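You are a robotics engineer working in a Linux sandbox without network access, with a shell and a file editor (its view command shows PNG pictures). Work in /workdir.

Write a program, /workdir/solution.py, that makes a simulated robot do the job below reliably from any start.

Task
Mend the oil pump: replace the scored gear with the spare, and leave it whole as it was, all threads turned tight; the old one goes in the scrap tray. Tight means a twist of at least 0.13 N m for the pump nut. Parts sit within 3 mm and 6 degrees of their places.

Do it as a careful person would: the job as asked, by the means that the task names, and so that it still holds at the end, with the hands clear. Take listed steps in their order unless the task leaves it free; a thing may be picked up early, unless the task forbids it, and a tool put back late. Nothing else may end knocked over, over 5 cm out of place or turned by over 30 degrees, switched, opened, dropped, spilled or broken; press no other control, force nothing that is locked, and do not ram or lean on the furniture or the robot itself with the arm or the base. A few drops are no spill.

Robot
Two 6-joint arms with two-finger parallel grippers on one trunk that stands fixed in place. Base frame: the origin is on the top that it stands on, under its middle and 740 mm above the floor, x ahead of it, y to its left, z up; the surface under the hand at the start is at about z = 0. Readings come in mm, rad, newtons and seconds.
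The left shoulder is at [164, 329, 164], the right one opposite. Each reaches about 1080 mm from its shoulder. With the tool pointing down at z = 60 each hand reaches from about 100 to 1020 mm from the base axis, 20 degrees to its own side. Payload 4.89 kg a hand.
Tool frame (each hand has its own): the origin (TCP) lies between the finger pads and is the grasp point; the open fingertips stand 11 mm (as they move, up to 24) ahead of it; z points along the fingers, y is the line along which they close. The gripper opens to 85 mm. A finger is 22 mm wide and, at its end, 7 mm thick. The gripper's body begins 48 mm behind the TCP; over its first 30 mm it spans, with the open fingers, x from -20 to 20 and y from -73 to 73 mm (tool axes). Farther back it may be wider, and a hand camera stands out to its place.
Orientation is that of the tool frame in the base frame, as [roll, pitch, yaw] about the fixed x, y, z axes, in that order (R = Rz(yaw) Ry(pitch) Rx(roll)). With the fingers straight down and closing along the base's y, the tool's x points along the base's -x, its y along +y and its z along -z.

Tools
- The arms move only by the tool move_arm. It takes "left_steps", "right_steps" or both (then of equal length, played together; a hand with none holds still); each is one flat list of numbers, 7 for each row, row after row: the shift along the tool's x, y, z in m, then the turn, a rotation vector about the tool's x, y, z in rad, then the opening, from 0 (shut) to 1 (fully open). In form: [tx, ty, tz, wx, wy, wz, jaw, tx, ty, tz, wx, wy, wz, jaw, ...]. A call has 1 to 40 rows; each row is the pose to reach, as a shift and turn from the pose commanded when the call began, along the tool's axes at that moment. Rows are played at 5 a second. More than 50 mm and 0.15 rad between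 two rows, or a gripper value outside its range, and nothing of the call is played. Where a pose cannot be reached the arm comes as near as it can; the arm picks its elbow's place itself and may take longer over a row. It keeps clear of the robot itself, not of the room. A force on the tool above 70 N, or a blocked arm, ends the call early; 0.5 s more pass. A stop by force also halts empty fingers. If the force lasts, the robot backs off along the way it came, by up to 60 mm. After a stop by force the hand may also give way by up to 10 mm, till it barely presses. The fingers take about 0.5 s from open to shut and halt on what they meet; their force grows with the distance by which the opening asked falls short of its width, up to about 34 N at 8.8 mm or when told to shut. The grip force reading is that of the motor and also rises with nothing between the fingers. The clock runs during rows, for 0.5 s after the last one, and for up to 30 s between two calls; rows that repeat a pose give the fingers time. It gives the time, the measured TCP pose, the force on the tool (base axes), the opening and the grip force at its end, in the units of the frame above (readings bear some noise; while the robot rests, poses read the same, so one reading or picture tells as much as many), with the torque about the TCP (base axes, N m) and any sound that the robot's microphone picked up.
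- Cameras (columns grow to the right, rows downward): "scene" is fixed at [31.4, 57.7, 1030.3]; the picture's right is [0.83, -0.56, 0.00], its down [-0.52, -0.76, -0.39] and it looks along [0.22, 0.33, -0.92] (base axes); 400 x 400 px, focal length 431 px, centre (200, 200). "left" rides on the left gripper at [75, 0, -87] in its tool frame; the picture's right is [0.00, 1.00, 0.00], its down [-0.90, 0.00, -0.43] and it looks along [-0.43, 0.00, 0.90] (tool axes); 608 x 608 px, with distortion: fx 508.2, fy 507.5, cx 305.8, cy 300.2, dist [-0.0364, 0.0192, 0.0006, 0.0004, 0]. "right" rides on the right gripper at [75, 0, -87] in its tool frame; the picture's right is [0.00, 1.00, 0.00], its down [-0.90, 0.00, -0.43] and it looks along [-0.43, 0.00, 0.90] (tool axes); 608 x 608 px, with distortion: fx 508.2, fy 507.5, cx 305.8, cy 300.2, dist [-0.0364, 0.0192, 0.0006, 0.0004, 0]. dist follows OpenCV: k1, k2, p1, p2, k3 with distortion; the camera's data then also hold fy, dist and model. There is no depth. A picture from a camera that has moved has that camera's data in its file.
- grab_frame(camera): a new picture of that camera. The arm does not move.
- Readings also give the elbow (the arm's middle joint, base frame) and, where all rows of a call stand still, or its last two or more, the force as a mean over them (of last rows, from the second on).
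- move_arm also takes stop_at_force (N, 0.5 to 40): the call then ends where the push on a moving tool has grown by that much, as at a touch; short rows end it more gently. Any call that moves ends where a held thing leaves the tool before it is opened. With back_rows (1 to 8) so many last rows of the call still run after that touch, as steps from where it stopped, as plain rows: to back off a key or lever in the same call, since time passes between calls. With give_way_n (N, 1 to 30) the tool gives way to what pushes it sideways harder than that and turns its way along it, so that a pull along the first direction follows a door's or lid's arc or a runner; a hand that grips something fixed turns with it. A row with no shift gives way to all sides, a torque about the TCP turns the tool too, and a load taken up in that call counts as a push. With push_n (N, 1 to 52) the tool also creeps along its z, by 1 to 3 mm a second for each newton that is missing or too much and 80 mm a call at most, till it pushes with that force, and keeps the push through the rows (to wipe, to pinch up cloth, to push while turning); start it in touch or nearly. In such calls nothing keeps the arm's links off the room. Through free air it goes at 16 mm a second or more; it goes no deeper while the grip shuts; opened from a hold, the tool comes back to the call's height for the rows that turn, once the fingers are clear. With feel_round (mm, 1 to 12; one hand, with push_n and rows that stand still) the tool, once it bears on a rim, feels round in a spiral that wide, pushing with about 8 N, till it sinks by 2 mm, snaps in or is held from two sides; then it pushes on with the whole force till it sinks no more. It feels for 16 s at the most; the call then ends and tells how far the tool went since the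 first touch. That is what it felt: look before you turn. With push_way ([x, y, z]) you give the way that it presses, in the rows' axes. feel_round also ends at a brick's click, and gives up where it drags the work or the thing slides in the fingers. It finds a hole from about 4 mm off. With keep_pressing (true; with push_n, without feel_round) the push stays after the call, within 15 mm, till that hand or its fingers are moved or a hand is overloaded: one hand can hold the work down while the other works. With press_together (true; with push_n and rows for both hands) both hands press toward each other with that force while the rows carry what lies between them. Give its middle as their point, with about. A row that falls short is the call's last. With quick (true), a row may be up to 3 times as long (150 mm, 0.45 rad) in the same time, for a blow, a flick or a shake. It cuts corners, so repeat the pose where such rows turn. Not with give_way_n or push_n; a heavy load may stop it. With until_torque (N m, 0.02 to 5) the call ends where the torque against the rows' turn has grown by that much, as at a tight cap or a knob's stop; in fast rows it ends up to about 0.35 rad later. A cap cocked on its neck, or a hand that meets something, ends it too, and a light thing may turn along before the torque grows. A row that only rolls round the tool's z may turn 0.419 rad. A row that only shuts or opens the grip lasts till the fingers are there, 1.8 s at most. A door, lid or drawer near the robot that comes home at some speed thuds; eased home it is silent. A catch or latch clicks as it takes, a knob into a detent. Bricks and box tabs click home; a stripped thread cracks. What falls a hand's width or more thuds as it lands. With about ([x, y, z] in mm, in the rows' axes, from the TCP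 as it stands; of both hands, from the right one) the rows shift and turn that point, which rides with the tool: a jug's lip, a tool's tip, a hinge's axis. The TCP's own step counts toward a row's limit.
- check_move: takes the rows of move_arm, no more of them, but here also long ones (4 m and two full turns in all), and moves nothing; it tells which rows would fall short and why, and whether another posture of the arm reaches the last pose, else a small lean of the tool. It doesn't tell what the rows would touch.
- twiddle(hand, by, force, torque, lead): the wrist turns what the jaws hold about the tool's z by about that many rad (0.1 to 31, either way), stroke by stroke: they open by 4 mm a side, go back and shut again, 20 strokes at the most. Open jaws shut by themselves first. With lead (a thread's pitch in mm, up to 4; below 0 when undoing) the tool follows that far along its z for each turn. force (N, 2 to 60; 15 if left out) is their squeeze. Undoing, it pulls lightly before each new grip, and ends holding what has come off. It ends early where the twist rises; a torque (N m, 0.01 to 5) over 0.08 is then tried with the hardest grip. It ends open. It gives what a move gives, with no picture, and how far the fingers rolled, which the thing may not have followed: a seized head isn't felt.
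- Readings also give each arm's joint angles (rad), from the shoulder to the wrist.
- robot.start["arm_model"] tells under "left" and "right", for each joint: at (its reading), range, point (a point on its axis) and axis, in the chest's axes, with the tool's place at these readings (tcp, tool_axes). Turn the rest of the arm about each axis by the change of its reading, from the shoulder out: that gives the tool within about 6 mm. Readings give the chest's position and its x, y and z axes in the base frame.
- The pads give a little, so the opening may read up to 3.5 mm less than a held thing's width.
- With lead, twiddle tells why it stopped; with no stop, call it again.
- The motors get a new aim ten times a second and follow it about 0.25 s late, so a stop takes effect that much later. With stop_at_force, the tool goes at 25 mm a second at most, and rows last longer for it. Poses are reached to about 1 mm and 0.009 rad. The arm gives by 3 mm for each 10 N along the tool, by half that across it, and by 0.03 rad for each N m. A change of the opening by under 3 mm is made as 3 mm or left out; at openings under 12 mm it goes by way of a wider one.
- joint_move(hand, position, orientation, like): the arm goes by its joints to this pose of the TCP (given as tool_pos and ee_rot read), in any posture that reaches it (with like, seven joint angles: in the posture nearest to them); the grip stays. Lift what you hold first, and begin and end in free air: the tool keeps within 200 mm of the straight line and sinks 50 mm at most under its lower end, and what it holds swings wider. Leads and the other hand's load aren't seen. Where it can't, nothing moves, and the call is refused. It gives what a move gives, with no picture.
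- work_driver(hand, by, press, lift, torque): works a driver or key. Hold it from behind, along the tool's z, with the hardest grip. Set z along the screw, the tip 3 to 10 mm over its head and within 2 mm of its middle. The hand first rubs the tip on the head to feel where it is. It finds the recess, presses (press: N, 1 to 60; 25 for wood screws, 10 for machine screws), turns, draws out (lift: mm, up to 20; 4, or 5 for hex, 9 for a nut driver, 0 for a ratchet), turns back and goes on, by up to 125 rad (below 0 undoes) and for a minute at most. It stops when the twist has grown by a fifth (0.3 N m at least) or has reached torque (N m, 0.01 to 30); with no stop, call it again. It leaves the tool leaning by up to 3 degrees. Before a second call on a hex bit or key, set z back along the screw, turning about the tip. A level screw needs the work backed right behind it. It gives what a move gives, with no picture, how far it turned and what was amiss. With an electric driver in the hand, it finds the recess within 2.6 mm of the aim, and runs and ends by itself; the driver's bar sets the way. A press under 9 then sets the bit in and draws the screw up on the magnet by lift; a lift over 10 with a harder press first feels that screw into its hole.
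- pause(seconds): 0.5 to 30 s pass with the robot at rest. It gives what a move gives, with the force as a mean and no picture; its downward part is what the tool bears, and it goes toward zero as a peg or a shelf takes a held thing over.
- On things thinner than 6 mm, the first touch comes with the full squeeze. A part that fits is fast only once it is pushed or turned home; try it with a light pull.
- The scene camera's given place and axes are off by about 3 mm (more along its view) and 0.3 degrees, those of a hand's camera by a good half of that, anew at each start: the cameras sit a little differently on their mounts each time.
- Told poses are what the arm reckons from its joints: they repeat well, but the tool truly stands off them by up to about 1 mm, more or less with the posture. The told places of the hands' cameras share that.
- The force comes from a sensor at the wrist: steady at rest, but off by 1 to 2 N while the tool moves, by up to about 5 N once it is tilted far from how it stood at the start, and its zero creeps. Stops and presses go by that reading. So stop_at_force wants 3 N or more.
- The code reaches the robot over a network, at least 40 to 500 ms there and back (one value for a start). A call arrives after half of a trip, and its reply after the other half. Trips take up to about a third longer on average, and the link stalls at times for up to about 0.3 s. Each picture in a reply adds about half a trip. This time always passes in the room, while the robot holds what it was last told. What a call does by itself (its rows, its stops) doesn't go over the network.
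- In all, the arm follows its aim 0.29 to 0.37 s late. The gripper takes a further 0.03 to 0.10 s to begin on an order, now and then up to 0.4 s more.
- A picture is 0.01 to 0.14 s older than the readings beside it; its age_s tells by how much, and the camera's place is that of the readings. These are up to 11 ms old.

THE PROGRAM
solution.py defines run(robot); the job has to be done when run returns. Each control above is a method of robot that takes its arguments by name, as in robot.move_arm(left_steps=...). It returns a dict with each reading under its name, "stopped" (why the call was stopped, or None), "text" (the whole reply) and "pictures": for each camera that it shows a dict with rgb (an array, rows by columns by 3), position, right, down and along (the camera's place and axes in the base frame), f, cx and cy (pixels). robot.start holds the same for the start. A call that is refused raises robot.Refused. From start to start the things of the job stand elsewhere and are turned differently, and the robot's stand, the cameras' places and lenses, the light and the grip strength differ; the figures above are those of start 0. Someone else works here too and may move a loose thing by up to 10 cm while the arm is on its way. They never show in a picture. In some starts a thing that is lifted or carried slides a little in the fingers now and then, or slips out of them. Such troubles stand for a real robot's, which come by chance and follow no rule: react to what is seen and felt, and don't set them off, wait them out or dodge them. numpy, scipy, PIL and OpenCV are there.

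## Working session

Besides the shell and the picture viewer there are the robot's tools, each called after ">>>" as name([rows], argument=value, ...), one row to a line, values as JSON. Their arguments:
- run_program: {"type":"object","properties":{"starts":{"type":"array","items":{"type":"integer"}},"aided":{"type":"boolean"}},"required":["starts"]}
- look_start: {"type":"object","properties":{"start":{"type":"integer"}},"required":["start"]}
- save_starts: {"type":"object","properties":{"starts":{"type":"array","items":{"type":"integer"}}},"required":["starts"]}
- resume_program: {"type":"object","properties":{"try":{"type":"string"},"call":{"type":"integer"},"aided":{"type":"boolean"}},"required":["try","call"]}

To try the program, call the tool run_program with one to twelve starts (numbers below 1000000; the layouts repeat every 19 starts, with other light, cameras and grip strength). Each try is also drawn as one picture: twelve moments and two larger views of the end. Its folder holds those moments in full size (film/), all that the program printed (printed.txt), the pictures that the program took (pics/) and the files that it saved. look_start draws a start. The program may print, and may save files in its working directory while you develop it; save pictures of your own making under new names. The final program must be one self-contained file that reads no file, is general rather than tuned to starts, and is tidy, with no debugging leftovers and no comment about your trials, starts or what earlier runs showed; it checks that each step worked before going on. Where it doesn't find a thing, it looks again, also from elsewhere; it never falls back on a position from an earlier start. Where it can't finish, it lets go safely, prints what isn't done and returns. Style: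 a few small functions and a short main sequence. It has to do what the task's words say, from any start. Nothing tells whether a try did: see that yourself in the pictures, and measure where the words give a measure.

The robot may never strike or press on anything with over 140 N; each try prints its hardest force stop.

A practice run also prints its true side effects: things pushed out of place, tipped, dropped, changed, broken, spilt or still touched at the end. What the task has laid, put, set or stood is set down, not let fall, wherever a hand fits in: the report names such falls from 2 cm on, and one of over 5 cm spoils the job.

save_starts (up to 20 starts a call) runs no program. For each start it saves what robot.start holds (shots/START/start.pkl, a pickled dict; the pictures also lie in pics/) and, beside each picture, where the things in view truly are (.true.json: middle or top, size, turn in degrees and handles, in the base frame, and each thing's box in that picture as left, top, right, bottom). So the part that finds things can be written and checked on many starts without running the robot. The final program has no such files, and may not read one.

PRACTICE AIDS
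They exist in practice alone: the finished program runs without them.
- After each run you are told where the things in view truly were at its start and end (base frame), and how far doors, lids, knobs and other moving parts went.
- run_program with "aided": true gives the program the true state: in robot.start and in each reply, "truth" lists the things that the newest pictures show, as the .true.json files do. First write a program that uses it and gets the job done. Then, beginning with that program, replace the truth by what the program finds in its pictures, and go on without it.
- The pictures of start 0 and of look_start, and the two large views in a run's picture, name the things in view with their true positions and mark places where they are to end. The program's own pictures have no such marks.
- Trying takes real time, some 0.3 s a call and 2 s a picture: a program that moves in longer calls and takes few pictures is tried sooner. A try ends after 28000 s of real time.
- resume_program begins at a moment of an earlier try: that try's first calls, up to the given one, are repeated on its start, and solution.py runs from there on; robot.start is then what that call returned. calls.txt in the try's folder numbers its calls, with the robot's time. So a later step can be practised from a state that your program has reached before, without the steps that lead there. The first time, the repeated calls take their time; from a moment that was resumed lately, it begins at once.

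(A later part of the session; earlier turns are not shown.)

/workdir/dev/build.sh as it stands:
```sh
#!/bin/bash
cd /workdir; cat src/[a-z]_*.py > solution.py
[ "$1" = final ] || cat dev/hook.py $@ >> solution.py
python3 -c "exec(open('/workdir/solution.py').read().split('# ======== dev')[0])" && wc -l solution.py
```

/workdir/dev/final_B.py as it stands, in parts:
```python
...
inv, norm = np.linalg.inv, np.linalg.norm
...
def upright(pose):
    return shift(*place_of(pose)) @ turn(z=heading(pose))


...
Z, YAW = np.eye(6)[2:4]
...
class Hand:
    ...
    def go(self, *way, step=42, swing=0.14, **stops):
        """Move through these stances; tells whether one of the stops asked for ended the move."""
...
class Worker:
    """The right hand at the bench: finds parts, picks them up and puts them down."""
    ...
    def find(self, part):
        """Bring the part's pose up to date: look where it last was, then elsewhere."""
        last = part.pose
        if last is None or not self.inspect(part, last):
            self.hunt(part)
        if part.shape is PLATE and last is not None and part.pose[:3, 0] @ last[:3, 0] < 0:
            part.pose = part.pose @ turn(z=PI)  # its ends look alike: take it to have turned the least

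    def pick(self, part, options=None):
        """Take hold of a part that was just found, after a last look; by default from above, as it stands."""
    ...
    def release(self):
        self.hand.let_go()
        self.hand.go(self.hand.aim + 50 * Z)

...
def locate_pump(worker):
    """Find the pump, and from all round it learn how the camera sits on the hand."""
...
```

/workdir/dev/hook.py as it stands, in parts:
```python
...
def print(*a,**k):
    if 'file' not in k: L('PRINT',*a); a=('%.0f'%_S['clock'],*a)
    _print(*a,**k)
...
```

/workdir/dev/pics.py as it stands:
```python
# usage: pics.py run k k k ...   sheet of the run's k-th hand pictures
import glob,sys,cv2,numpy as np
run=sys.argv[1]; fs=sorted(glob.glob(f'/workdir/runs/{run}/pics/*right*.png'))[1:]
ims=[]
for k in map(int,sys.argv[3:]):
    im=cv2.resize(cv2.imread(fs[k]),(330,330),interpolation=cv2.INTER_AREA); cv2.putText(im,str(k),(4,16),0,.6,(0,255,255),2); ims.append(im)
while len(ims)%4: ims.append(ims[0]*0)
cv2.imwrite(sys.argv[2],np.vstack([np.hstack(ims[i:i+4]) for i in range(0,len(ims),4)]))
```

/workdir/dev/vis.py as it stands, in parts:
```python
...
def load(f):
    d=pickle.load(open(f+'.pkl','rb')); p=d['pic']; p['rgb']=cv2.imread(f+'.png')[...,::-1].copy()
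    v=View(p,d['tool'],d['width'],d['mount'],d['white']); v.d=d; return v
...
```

```bash
cd /workdir && python3 - <<'EOF'
import glob,json,cv2,numpy as np
pumps={53:(300,105),54:(350,55),55:(350,55),56:(350,55),57:(300,105),58:(350,55),59:(350,55),60:(350,55),61:(300,105),62:(250,105)}
spares={53:(337,253),61:(155,32)}
def aim(j,z):
    p,a=np.array(j['position']),np.array(j['along']); return p+a*(z-p[2])/a[2]
def crop(f,j,pt,half):
    d=np.array(pt)-j['position']; z=d@j['along']; u,v=j['cx']+j['f']*(d@j['right'])/z,j['cy']+j['f']*(d@j['down'])/z; h=j['f']*half/z
    M=np.array([[125/h,0,125-u*125/h],[0,125/h,125-v*125/h]]); return cv2.warpAffine(cv2.imread(f),M,(250,250))
rows=[[],[],[],[]]
for n,(s,(x,y)) in enumerate(pumps.items()):
    fs=sorted(glob.glob(f'runs/040_start{s}/pics/*right*.png'))[1:]; js=[json.load(open(f[:-4]+'.json')) for f in fs]
    ks=[k for k in range(len(fs)-1) if all(226<js[i]['position'][2]<234 and np.linalg.norm(aim(js[i],100)[:2]-(x,y-16))<45 for i in (k,k+1)) and np.linalg.norm(np.subtract(js[k]['position'],js[k+1]['position']))>40]
    k=ks[-1]; a=crop(fs[k],js[k],(x,y,71),48); cv2.putText(a,f'{s} #{k}',(4,18),0,.6,(0,255,255),2)
    b=crop(fs[-1],js[-1],(x,y+45,88),45)
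    rows[n//5*2].append(a); rows[n//5*2+1].append(b)
    if s in (53,57,61): print(s,' '.join('%d(%d,%d,%d)'%(i,*aim(js[i],60)[:2],js[i]['position'][2]) for i in range(28,k+1)))
cv2.imwrite('/tmp/a.png',np.vstack([np.hstack(r) for r in rows]))
EOF
```

```text
53 28(369,367,253) 29(327,393,253) 30(353,333,208) 31(309,359,207) 32(299,131,238) 33(260,161,531) 34(288,8,472) 35(324,328,461) 36(269,154,207) 37(245,197,207) 38(282,355,207) 39(259,398,208) 40(266,5,205) 41(244,49,208) 42(260,160,532) 43(289,11,470) 44(322,327,460) 45(294,229,207) 46(270,271,207) 47(285,254,197) 48(372,234,207) 49(348,277,207) 50(348,248,175) 51(167,228,207) 52(124,255,207) 53(147,225,176) 54(144,205,207) 55(101,232,207) 56(124,220,191) 57(144,-34,207) 58(102,-8,207) 59(299,131,236) 60(153,-21,208) 61(104,-20,207) 62(127,-18,211) 63(108,-36,154) 64(301,100,242) 65(323,81,230)
57 28(369,365,252) 29(326,391,252) 30(352,331,207) 31(309,359,206) 32(301,129,238) 33(260,160,531) 34(288,9,471) 35(322,327,460) 36(102,227,207) 37(77,269,207) 38(89,250,210) 39(301,130,236) 40(110,234,208) 41(69,261,207) 42(259,159,531) 43(290,8,471) 44(322,330,462) 45(59,147,207) 46(35,192,207) 47(52,176,189) 48(26,228,208) 49(-17,254,207) 50(6,244,210) 51(-11,223,155) 52(301,130,237) 53(32,239,206) 54(-16,242,207) 55(10,241,210) 56(5,214,155) 57(294,97,242) 58(298,75,240) 59(318,70,230)
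61 28(366,366,253) 29(324,394,253) 30(352,334,207) 31(308,359,206) 32(297,132,239) 33(257,160,532) 34(290,11,471) 35(321,330,461) 36(162,7,207) 37(138,52,207) 38(150,31,210) 39(298,132,236) 40(172,15,208) 41(130,42,207) 42(258,161,530) 43(287,9,471) 44(323,331,461) 45(110,-63,206) 46(85,-19,207) 47(134,-3,176) 48(156,5,207) 49(156,55,208) 50(156,27,211) 51(131,21,155) 52(296,102,242) 53(302,99,241) 54(322,82,230)
```

View /tmp/a.png

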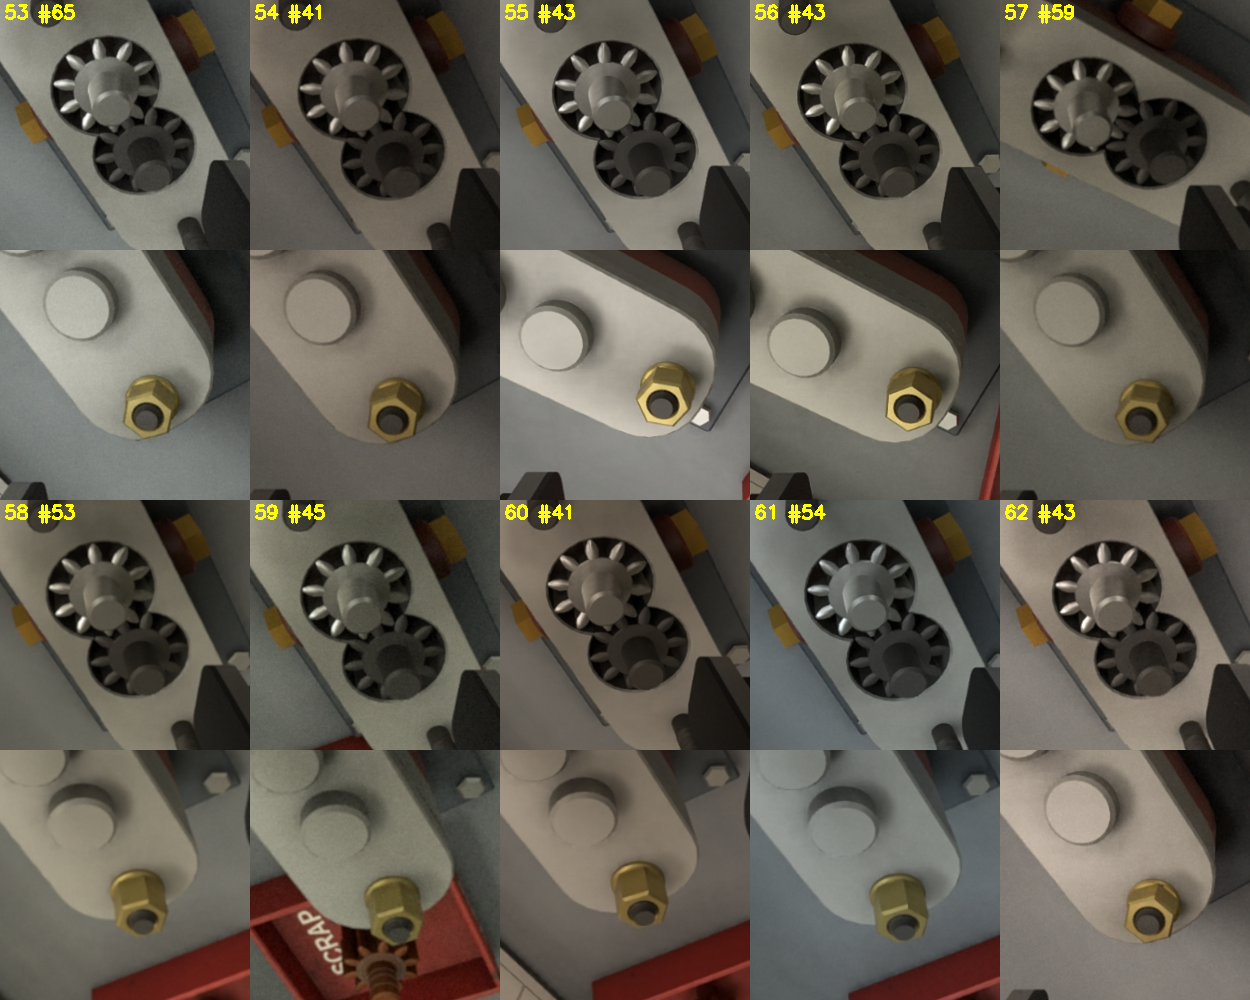

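```bash
cd /workdir && python3 dev/pics.py 040_start53 /tmp/a1.png 28 33 45 48 && python3 dev/pics.py 040_start57 /tmp/a2.png 38 42 51 53 && python3 dev/pics.py 040_start61 /tmp/a3.png 38 42 45 50 && python3 dev/pics.py 040_start53 /tmp/a0.png 0 11 15 20 && python3 -c "
import cv2,numpy as np
cv2.imwrite('/tmp/a.png',np.vstack([cv2.imread(f'/tmp/a{k}.png') for k in range(4)]))"; python3 - <<'EOF'
import glob,json,numpy as np
fs=sorted(glob.glob('/workdir/runs/040_start53/pics/*right*.json'))[1:]
print(' '.join('%d(%d,%d,%d)'%(i,*json.load(open(f))['position']) for i,f in enumerate(fs[:30])))
EOF
```

```text
0(258,160,531) 1(289,10,471) 2(321,329,462) 3(298,181,247) 4(223,106,247) 5(298,31,247) 6(372,107,248) 7(261,158,531) 8(245,-13,251) 9(222,31,249) 10(261,-18,254) 11(259,160,531) 12(245,107,250) 13(221,151,250) 14(261,100,254) 15(256,160,531) 16(245,47,318) 17(221,91,319) 18(299,31,235) 19(299,30,237) 20(259,161,531) 21(288,10,471) 22(320,329,462) 23(285,308,252) 24(261,353,253) 25(247,30,229) 26(221,75,229) 27(274,17,241) 28(321,289,253) 29(279,313,253)
```

View /tmp/a.png

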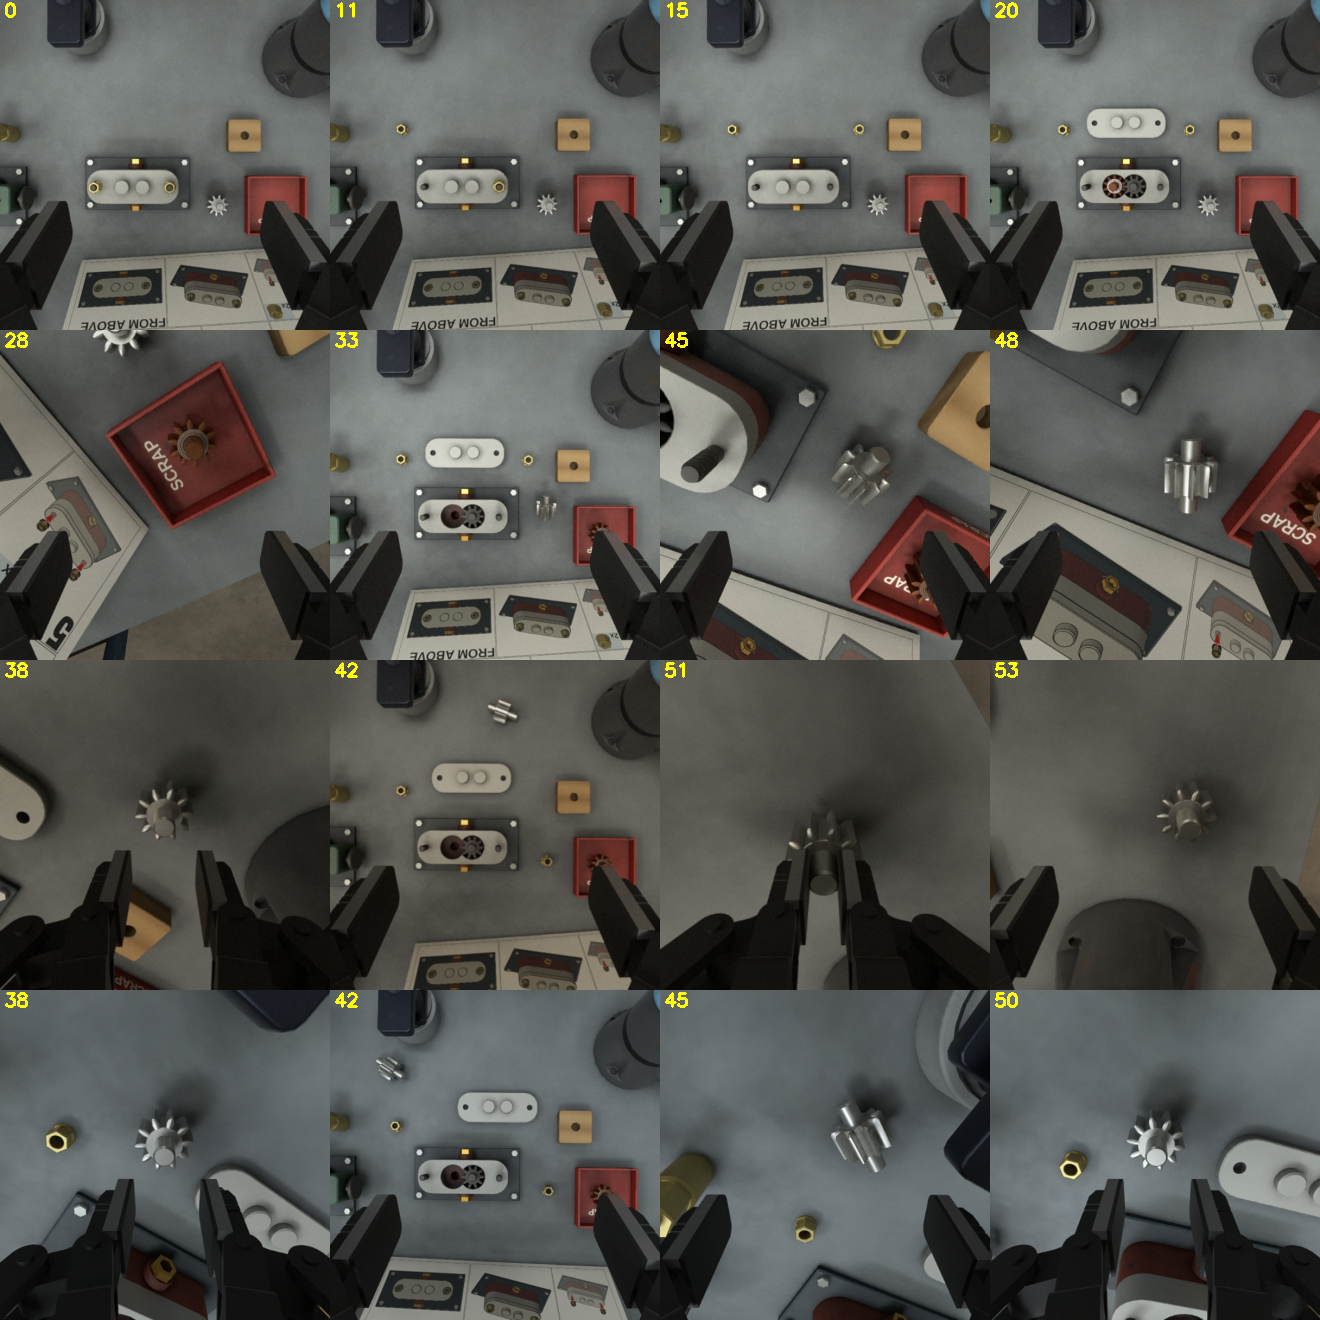

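```bash
cd /workdir && python3 dev/pics.py 040_start53 /tmp/a0.png 29 30 31 32 && python3 dev/pics.py 040_start58 /tmp/a1.png 20 29 33 37 40 43 46 49 && python3 -c "
import cv2,numpy as np
cv2.imwrite('/tmp/a.png',np.vstack([cv2.imread(f'/tmp/a{k}.png') for k in range(2)]))"; ls -t dev/e*.py | head -8; grep -l "until_torque\|wrist_torque" dev/e2*.py dev/e[A-Z]*.py 2>/dev/null; tail -2 runs/040_start56/calls.txt; for f in $(grep -l "wrist_torque" dev/e2[2-9].py dev/e[A-Z]*.py 2>/dev/null | head -2); do echo "## $f"; head -c 1800 $f; done
```

```text
dev/e24.py
dev/eR.py
dev/e23.py
dev/e22.py
dev/e11.py
dev/e10.py
dev/e9.py
dev/e8.py
464 836.6 s grab_frame
465 838.6 s move_arm
```

View /tmp/a.png

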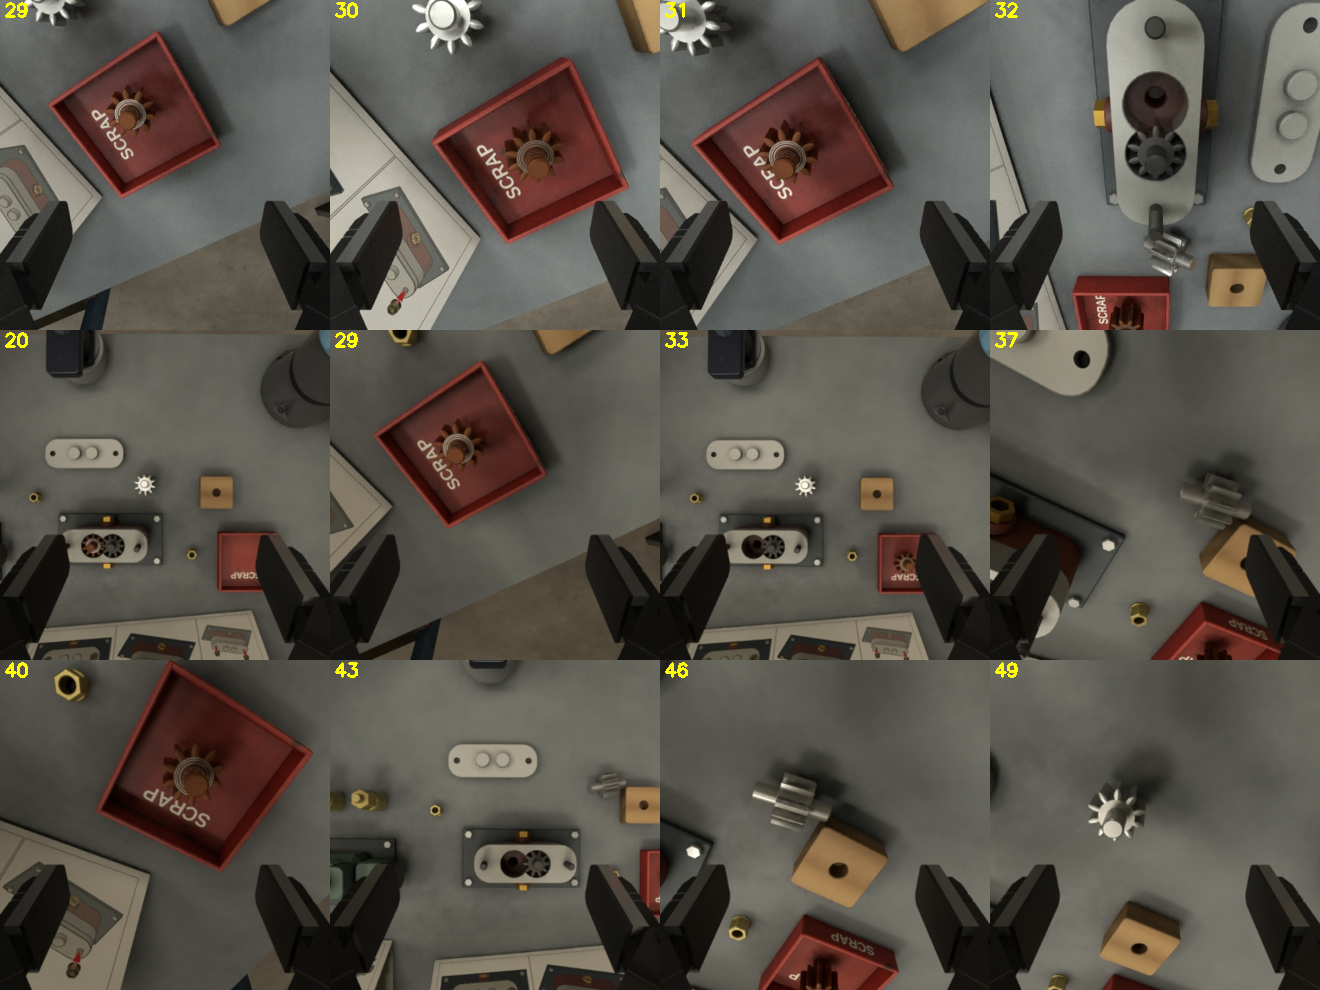

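```bash
cd /workdir && cat > dev/e25.py <<'EOF'
def _run(robot):
    w=Worker(robot); w.hand.jaw=w.hand.width; locate_pump(w); h=w.hand
    for nut in w.bench.nuts:
        w.find(nut); nut.pose=upright(nut.pose); w.pick(nut)
        def tz(): return robot.pause(seconds=0.5)['right_wrist_torque'][2]
        z=tz(); out=[]
        for k in range(10):
            h.go(h.aim+0.03*YAW,h.aim+0.03*YAW); out.append(round(tz()-z,2))
        print(nut.name,'twist while undoing, every 0.03 rad:',out)
        w.release()
EOF
dev/build.sh dev/e25.py; tail -1 runs/040_start61/calls.txt
```

```text
1496 solution.py
492 1124.3 s move_arm
```

>>> resume_program(try="040_start56", call=465, aided=true)

```text
start 56: the program ran to its end; ended at 839 s after 1 calls; force stops 0; side effects: none; picture: runs/041_start56/film.png
truly, at the start (base frame, mm): spare middle [180.0, 319.0, 29.0], turned 167.0 degrees; pump end plate middle [350.0, 55.0, 81.0], turned -90.0 degrees; pump nut middle [350.0, 115.0, 90.0], turned -90.0 degrees; pump nut middle [350.0, -5.0, 90.0], turned -90.0 degrees; scrap tray top [374.0, 226.0, 4.0], turned -161.0 degrees; leaflet middle [601.0, 216.0, 133.0], turned -98.0 degrees; starter motor middle [949.0, -111.0, 182.0], turned -100.0 degrees; leaflet middle [589.0, -375.0, 133.0], turned -90.0 degrees; scrap tray middle [374.0, 226.0, 13.0], turned -161.0 degrees; outlet holder middle [255.0, -190.0, 40.0], turned -90.0 degrees
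truly, at the end (base frame, mm): pump end plate middle [350.0, 55.0, 81.0], turned -90.0 degrees; pump nut middle [350.0, 115.0, 90.0], turned 171.0 degrees; pump nut middle [350.0, -5.0, 90.0], turned -162.0 degrees; scored gear middle [368.0, 213.0, 33.0], turned -78.0 degrees; scrap tray top [374.0, 226.0, 4.0], turned -161.0 degrees; scrap tray middle [374.0, 226.0, 13.0], turned -161.0 degrees; gear block middle [260.0, 255.0, 12.0], turned -90.0 degrees; leaflet middle [601.0, 216.0, 133.0], turned -98.0 degrees; outlet holder middle [255.0, -190.0, 40.0], turned -90.0 degrees
0 e_pump(w); h=w.hand
                                              ~~~~~~~~~~~^^^
  File "solution.py", line 1448, in g
    t=_time.process_time(); r=f(*a,**k); after(r,_time.process_time()-t,*a); return r
                              ~^^^^^^^^
  File "solution.py", line 1174, in locate_pump
    views = worker.survey(stances)
  File "solution.py", line 903, in survey
    views = [self.look_from(stance) for stance in stances if self.hand.reaches(stance)]
                                                             ~~~~~~~~~~~~~~~~~^^^^^^^^
  File "solution.py", line 560, in reaches
    return "short" not in self.call("check_move", **rows)["text"]
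                          ~~~~~~~~~^^^^^^^^^^^^^^^^^^^^^^
  File "solution.py", line 534, in call
    raise Failed(f"the robot refused: {refusal}") from refusal
<run_path>.Failed: the robot refused: 1.0023529411764707 is not a number from 0 to 1
```

>>> resume_program(try="040_start61", call=492, aided=true)

```text
start 61: the program ran to its end; ended at 1125 s after 1 calls; force stops 0; side effects: none; picture: runs/042_start61/film.png
truly, at the start (base frame, mm): spare middle [155.0, 32.0, 29.0], turned 165.0 degrees; pump end plate middle [300.0, 105.0, 81.0], turned -90.0 degrees; pump nut middle [300.0, 165.0, 90.0], turned -90.0 degrees; pump nut middle [300.0, 45.0, 90.0], turned -90.0 degrees; leaflet middle [563.0, 161.0, 133.0], turned -92.0 degrees; starter motor middle [900.0, -60.0, 182.0], turned -100.0 degrees; leaflet middle [539.0, -325.0, 133.0], turned -90.0 degrees; water pump middle [907.0, 210.0, 179.0], turned -70.0 degrees; scrap tray middle [340.0, 365.0, 13.0], turned -90.0 degrees
truly, at the end (base frame, mm): pump end plate middle [299.0, 105.0, 81.0], turned -90.0 degrees; pump nut middle [300.0, 165.0, 90.0], turned -157.0 degrees; pump nut middle [300.0, 45.0, 90.0], turned -129.0 degrees; scored gear middle [334.0, 352.0, 33.0], turned -76.0 degrees; scrap tray top [340.0, 365.0, 4.0], turned -90.0 degrees; outlet holder middle [205.0, -140.0, 40.0], turned -90.0 degrees; leaflet middle [563.0, 161.0, 133.0], turned -92.0 degrees; outlet holder middle [205.0, -215.0, 40.0], turned -90.0 degrees; gear block middle [210.0, 305.0, 12.0], turned -90.0 degrees; scrap tray middle [340.0, 365.0, 13.0], turned -90.0 degrees
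0 e_pump(w); h=w.hand
                                              ~~~~~~~~~~~^^^
  File "solution.py", line 1448, in g
    t=_time.process_time(); r=f(*a,**k); after(r,_time.process_time()-t,*a); return r
                              ~^^^^^^^^
  File "solution.py", line 1174, in locate_pump
    views = worker.survey(stances)
  File "solution.py", line 903, in survey
    views = [self.look_from(stance) for stance in stances if self.hand.reaches(stance)]
                                                             ~~~~~~~~~~~~~~~~~^^^^^^^^
  File "solution.py", line 560, in reaches
    return "short" not in self.call("check_move", **rows)["text"]
                          ~~~~~~~~~^^^^^^^^^^^^^^^^^^^^^^
  File "solution.py", line 534, in call
    raise Failed(f"the robot refused: {refusal}") from refusal
<run_path>.Failed: the robot refused: 1.0011764705882353 is not a number from 0 to 1
```

```bash
cd /workdir && cp dev/final_B.py solution.py && cmp solution.py runs/040_start62/solution.py && echo "solution.py is the tried final file"
```

```text
solution.py is the tried final file
```

```bash
cd /workdir && grep -h " twid " runs/03[2-9]*/log.txt | sed -E 's/.* w ([0-9.]+) F.*/\1/' | sort -n | awk '{a[NR]=$1} END{print NR" twiddles, opening after them from "a[1]" to "a[NR]}'; sed -i 's/w.hand.jaw=w.hand.width; //' dev/e25.py && dev/build.sh dev/e25.py
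```

```text
63 twiddles, opening after them from 26.0 to 27.9
1496 solution.py
```

>>> resume_program(try="040_start56", call=465, aided=true)

```text
start 56: the program ran to its end; ended at 952 s after 85 calls; force stops 0; side effects: none; picture: runs/043_start56/film.png
truly, at the start (base frame, mm): spare middle [180.0, 319.0, 29.0], turned 167.0 degrees; pump end plate middle [350.0, 55.0, 81.0], turned -90.0 degrees; pump nut middle [350.0, 115.0, 90.0], turned -90.0 degrees; pump nut middle [350.0, -5.0, 90.0], turned -90.0 degrees; scrap tray top [374.0, 226.0, 4.0], turned -161.0 degrees; leaflet middle [601.0, 216.0, 133.0], turned -98.0 degrees; starter motor middle [949.0, -111.0, 182.0], turned -100.0 degrees; leaflet middle [589.0, -375.0, 133.0], turned -90.0 degrees; scrap tray middle [374.0, 226.0, 13.0], turned -161.0 degrees; outlet holder middle [255.0, -190.0, 40.0], turned -90.0 degrees
truly, at the end (base frame, mm): pump end plate middle [350.0, 55.0, 81.0], turned -90.0 degrees; pump nut middle [350.0, 115.0, 90.0], turned -173.0 degrees; pump nut middle [350.0, -5.0, 90.0], turned -146.0 degrees; scored gear middle [368.0, 213.0, 33.0], turned -78.0 degrees; scrap tray top [374.0, 226.0, 4.0], turned -161.0 degrees; outlet holder middle [255.0, -190.0, 40.0], turned -90.0 degrees; scrap tray middle [374.0, 226.0, 13.0], turned -161.0 degrees; gear block middle [260.0, 255.0, 12.0], turned -90.0 degrees; leaflet middle [601.0, 216.0, 133.0], turned -98.0 degrees; leaflet middle [589.0, -375.0, 133.0], turned -90.0 degrees
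910 first nut twist while undoing, every 0.03 rad: [-0.11, -0.21, -0.07, -0.15, -0.08, -0.09, -0.05, -0.04, -0.06, -0.06]
949 second nut twist while undoing, every 0.03 rad: [-0.16, -0.21, -0.19, -0.18, -0.16, -0.16, -0.06, -0.09, -0.05, -0.06]
```

>>> resume_program(try="040_start61", call=492, aided=true)

```text
start 61: the program ran to its end; ended at 1272 s after 85 calls; force stops 0; side effects: none; picture: runs/044_start61/film.png
truly, at the start (base frame, mm): spare middle [155.0, 32.0, 29.0], turned 165.0 degrees; pump end plate middle [300.0, 105.0, 81.0], turned -90.0 degrees; pump nut middle [300.0, 165.0, 90.0], turned -90.0 degrees; pump nut middle [300.0, 45.0, 90.0], turned -90.0 degrees; leaflet middle [563.0, 161.0, 133.0], turned -92.0 degrees; starter motor middle [900.0, -60.0, 182.0], turned -100.0 degrees; leaflet middle [539.0, -325.0, 133.0], turned -90.0 degrees; water pump middle [907.0, 210.0, 179.0], turned -70.0 degrees; scrap tray middle [340.0, 365.0, 13.0], turned -90.0 degrees
truly, at the end (base frame, mm): pump end plate middle [299.0, 105.0, 81.0], turned -90.0 degrees; pump nut middle [300.0, 165.0, 90.0], turned -141.0 degrees; scored gear middle [334.0, 352.0, 33.0], turned -76.0 degrees; scrap tray top [340.0, 365.0, 4.0], turned -90.0 degrees; gear block middle [210.0, 305.0, 12.0], turned -90.0 degrees; scrap tray middle [340.0, 365.0, 13.0], turned -90.0 degrees; leaflet middle [563.0, 161.0, 133.0], turned -92.0 degrees; outlet holder middle [205.0, -140.0, 40.0], turned -90.0 degrees; outlet holder middle [205.0, -215.0, 40.0], turned -90.0 degrees
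1216 first nut twist while undoing, every 0.03 rad: [-0.1, -0.23, -0.15, -0.14, -0.11, -0.05, -0.04, -0.04, -0.04, -0.02]
1268 second nut twist while undoing, every 0.03 rad: [-0.12, -0.11, -0.07, -0.1, -0.05, -0.06, -0.05, -0.04, -0.05, -0.02]
```

```bash
cd /workdir && cp dev/final_B.py solution.py && cmp solution.py runs/040_start62/solution.py && echo "solution.py is the tried final file"; grep -n "#" solution.py | grep -v -- "# -----" | cut -c1-170
```

```text
solution.py is the tried final file
218:# Where fingers can pinch a part however it lies: the middle of the pinch, its line and its width.
225:# The tilt from which a part comes to stand when it is let go.
227:# How well its edges commonly agree with a picture of it, and the share of that which is proof enough.
230:# The tilts at which a fallen part comes to rest, the steadiest first.
237:# In the tool frame: the hand's camera, and the way from there to a thing in the fingers.
618:    period: float = 2 * PI  # the turn about its axis after which it looks the same
619:    grasp_z: float = 0.0    # the TCP's height over its foot when it is held
620:    width: float = 0.0      # its width between the fingers
623:    snags: tuple = ()       # places where it was hard to get at
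709:        cores[-1] = True  # all beyond the map's far edge is unknown, too
778:# Rounds of stances from which the camera looks straight down at the bench.
786:# How far a pose may be off along and about the base's axes.
789:BACK = 55  # from a grasp to the last look before it
790:SAG = 6    # how far a part may have slid down in the fingers
815:    costs += 0.05 * tilts * np.maximum(levels.max(0) - 25, 0)  # a high end would swing against the palm
842:        self.chosen, self.shunned = [], []  # tool poses of this step, and those of its failed tries
843:        self.searched = []                  # places where this step has looked in vain
860:                cost += 2 * (norm(apply(tool, CAMERA)[:2]) < 80)  # the trunk would block the view
1024:            part.pose = part.pose @ turn(z=PI)  # its ends look alike: take it to have turned the least
```

```bash
cd /workdir && grep -E "PICK|INSPECT" runs/044_start61/log.txt | cut -c1-150; awk '$1>1232 && $1<1250' runs/044_start61/log.txt | grep -E "move|paus" | sed -E 's/ +/ /g' | cut -c1-120 | head -12; grep -n twiddle runs/040_start61/calls.txt; cat > dev/e25.py <<'EOF'
def _run(robot):
    w=Worker(robot); locate_pump(w); h=w.hand
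    for nut in sorted(w.bench.nuts,key=lambda n:-n.pose[1,3]):
        w.find(nut); nut.pose=upright(nut.pose); z=robot.pause(seconds=1)['right_wrist_torque'][2]; w.pick(nut)
        def tz(): return round(robot.pause(seconds=0.5)['right_wrist_torque'][2]-z,2)
        out=[tz()]; y0=h.stance[3]
        for k in range(9):
            h.go(h.aim-0.012*YAW,h.aim-0.012*YAW); out.append((round(float(np.degrees(h.stance[3]-y0)),1),tz()))
        print('nut at y %.0f'%nut.pose[1,3],'tightening further (deg, N m):',out)
        w.release()
EOF
dev/build.sh dev/e25.py
```

```text
1172.2 #22   INSPECT first nut True (299.4 46.1 83.1|110.4 0.0) T pump nut (300 45 90) yaw -129.0 tilt 0 d=(-0.6 1.1 0.6) cpu 0.7
1184.3 #28   PICK first nut (299.4 45.9 83.1|110.3 0.0) T pump nut (300 45 90) yaw -129.0 tilt 0 d=(-0.6 0.9 0.6) w 17.2
1225.4 #56   INSPECT second nut True (299.6 166.3 82.6|82.8 0.0) T pump nut (300 165 90) yaw -157.0 tilt 0 d=(-0.4 1.3 0.1) cpu 0.7
1236.9 #62   PICK second nut (299.5 166.1 82.6|82.4 0.0) T pump nut (300 165 90) yaw -157.0 tilt 0 d=(-0.5 1.1 0.1) w 16.8
1235.2 #61 move 12 {'stop_at_force': 7} (299.8 166.4 110.4) y0.92 w 33.6 F (0.1 -0.3 1.0) Tz 0.03 
1236.9 #62 move 2 (300.2 166.0 110.6) y0.92 w 16.8 F (2.2 -1.7 1.5) Tz 0.04 
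1238.4 #63 paus 0 {'seconds': 0.5} (300.2 166.0 110.6) y0.92 w 16.8 F (1.8 -1.8 1.3) Tz 0.06 
1239.8 #64 move 2 (300.2 165.9 110.6) y0.94 w 17.2 F (3.1 -3.6 1.5) Tz -0.13 
1241.3 #65 paus 0 {'seconds': 0.5} (300.2 166.0 110.6) y0.94 w 17.2 F (3.5 -3.6 1.6) Tz -0.06 
1242.8 #66 move 2 (300.2 165.6 110.9) y0.97 w 17.2 F (3.0 -4.6 1.9) Tz -0.12 
1244.3 #67 paus 0 {'seconds': 0.5} (300.2 165.6 110.9) y0.97 w 17.2 F (3.8 -3.9 0.6) Tz -0.05 
1245.8 #68 move 2 (300.2 165.7 110.9) y1.00 w 17.2 F (2.9 -3.6 1.3) Tz -0.09 
1247.3 #69 paus 0 {'seconds': 0.5} (300.3 165.7 110.9) y1.00 w 17.2 F (3.2 -3.5 1.7) Tz -0.01 
1248.9 #70 move 2 (300.2 165.8 110.9) y1.03 w 17.2 F (3.7 -4.1 1.6) Tz -0.09 
421:421 945.7 s twiddle
485:485 1114.0 s twiddle
1496 solution.py
```

>>> resume_program(try="040_start61", call=492, aided=true)

```text
start 61: the program ran to its end; ended at 1270 s after 83 calls; force stops 0; side effects: none; picture: runs/045_start61/film.png
truly, at the start (base frame, mm): spare middle [155.0, 32.0, 29.0], turned 165.0 degrees; pump end plate middle [300.0, 105.0, 81.0], turned -90.0 degrees; pump nut middle [300.0, 165.0, 90.0], turned -90.0 degrees; pump nut middle [300.0, 45.0, 90.0], turned -90.0 degrees; leaflet middle [563.0, 161.0, 133.0], turned -92.0 degrees; starter motor middle [900.0, -60.0, 182.0], turned -100.0 degrees; leaflet middle [539.0, -325.0, 133.0], turned -90.0 degrees; water pump middle [907.0, 210.0, 179.0], turned -70.0 degrees; scrap tray middle [340.0, 365.0, 13.0], turned -90.0 degrees
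truly, at the end (base frame, mm): pump end plate middle [299.0, 105.0, 81.0], turned -90.0 degrees; pump nut middle [300.0, 165.0, 90.0], turned -160.0 degrees; pump nut middle [300.0, 45.0, 90.0], turned -131.0 degrees; scored gear middle [334.0, 352.0, 33.0], turned -76.0 degrees; scrap tray top [340.0, 365.0, 4.0], turned -90.0 degrees; outlet holder middle [205.0, -140.0, 40.0], turned -90.0 degrees; leaflet middle [563.0, 161.0, 133.0], turned -92.0 degrees; outlet holder middle [205.0, -215.0, 40.0], turned -90.0 degrees; gear block middle [210.0, 305.0, 12.0], turned -90.0 degrees; scrap tray middle [340.0, 365.0, 13.0], turned -90.0 degrees; outlet holder middle [205.0, -290.0, 40.0], turned -90.0 degrees; leaflet middle [539.0, -325.0, 133.0], turned -90.0 degrees
1214 nut at y 166 tightening further (deg, N m): [0.01, (-0.2, 0.13), (-0.7, 0.15), (-1.4, 0.12), (-2.2, 0.17), (-2.5, 0.18), (-3.3, 0.19), (-4.1, 0.18), (-4.8, 0.18), (-5.6, 0.21)]
1266 nut at y 46 tightening further (deg, N m): [0.01, (-0.5, 0.11), (-0.9, 0.13), (-1.7, 0.17), (-2.5, 0.18), (-3.2, 0.19), (-3.6, 0.2), (-4.4, 0.17), (-5.0, 0.17), (-5.8, 0.15)]
```

```bash
cd /workdir && cp dev/final_B.py solution.py && cmp solution.py runs/040_start62/solution.py && echo "solution.py is the tried final file"
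```

```text
solution.py is the tried final file
```

```bash
cd /workdir && cmp solution.py dev/final_B.py && cmp solution.py runs/040_start62/solution.py && echo SAME && python3 -m py_compile solution.py && wc -l solution.py && grep -nE "open\(|truth|pickle|imwrite|imread|np\.load|np\.save|aided" solution.py; for d in runs/040_start*; do echo "== $d"; cmp $d/solution.py solution.py; tail -n 14 $d/printed.txt; done
```

```text
SAME
1415 solution.py
== runs/040_start53
Trouble: the spare gear does not stand up
The pump is mended.
== runs/040_start54
The pump is mended.
== runs/040_start55
The pump is mended.
== runs/040_start56
Trouble: the second nut is no longer where it was
The pump is mended.
== runs/040_start57
Trouble: the fingers missed the spare gear
Trouble: the spare gear slipped out of the fingers
The pump is mended.
== runs/040_start58
The pump is mended.
== runs/040_start59
Trouble: the end plate slipped out of the fingers
The pump is mended.
== runs/040_start60
The pump is mended.
== runs/040_start61
Trouble: the fingers missed the spare gear
The pump is mended.
== runs/040_start62
The pump is mended.
```

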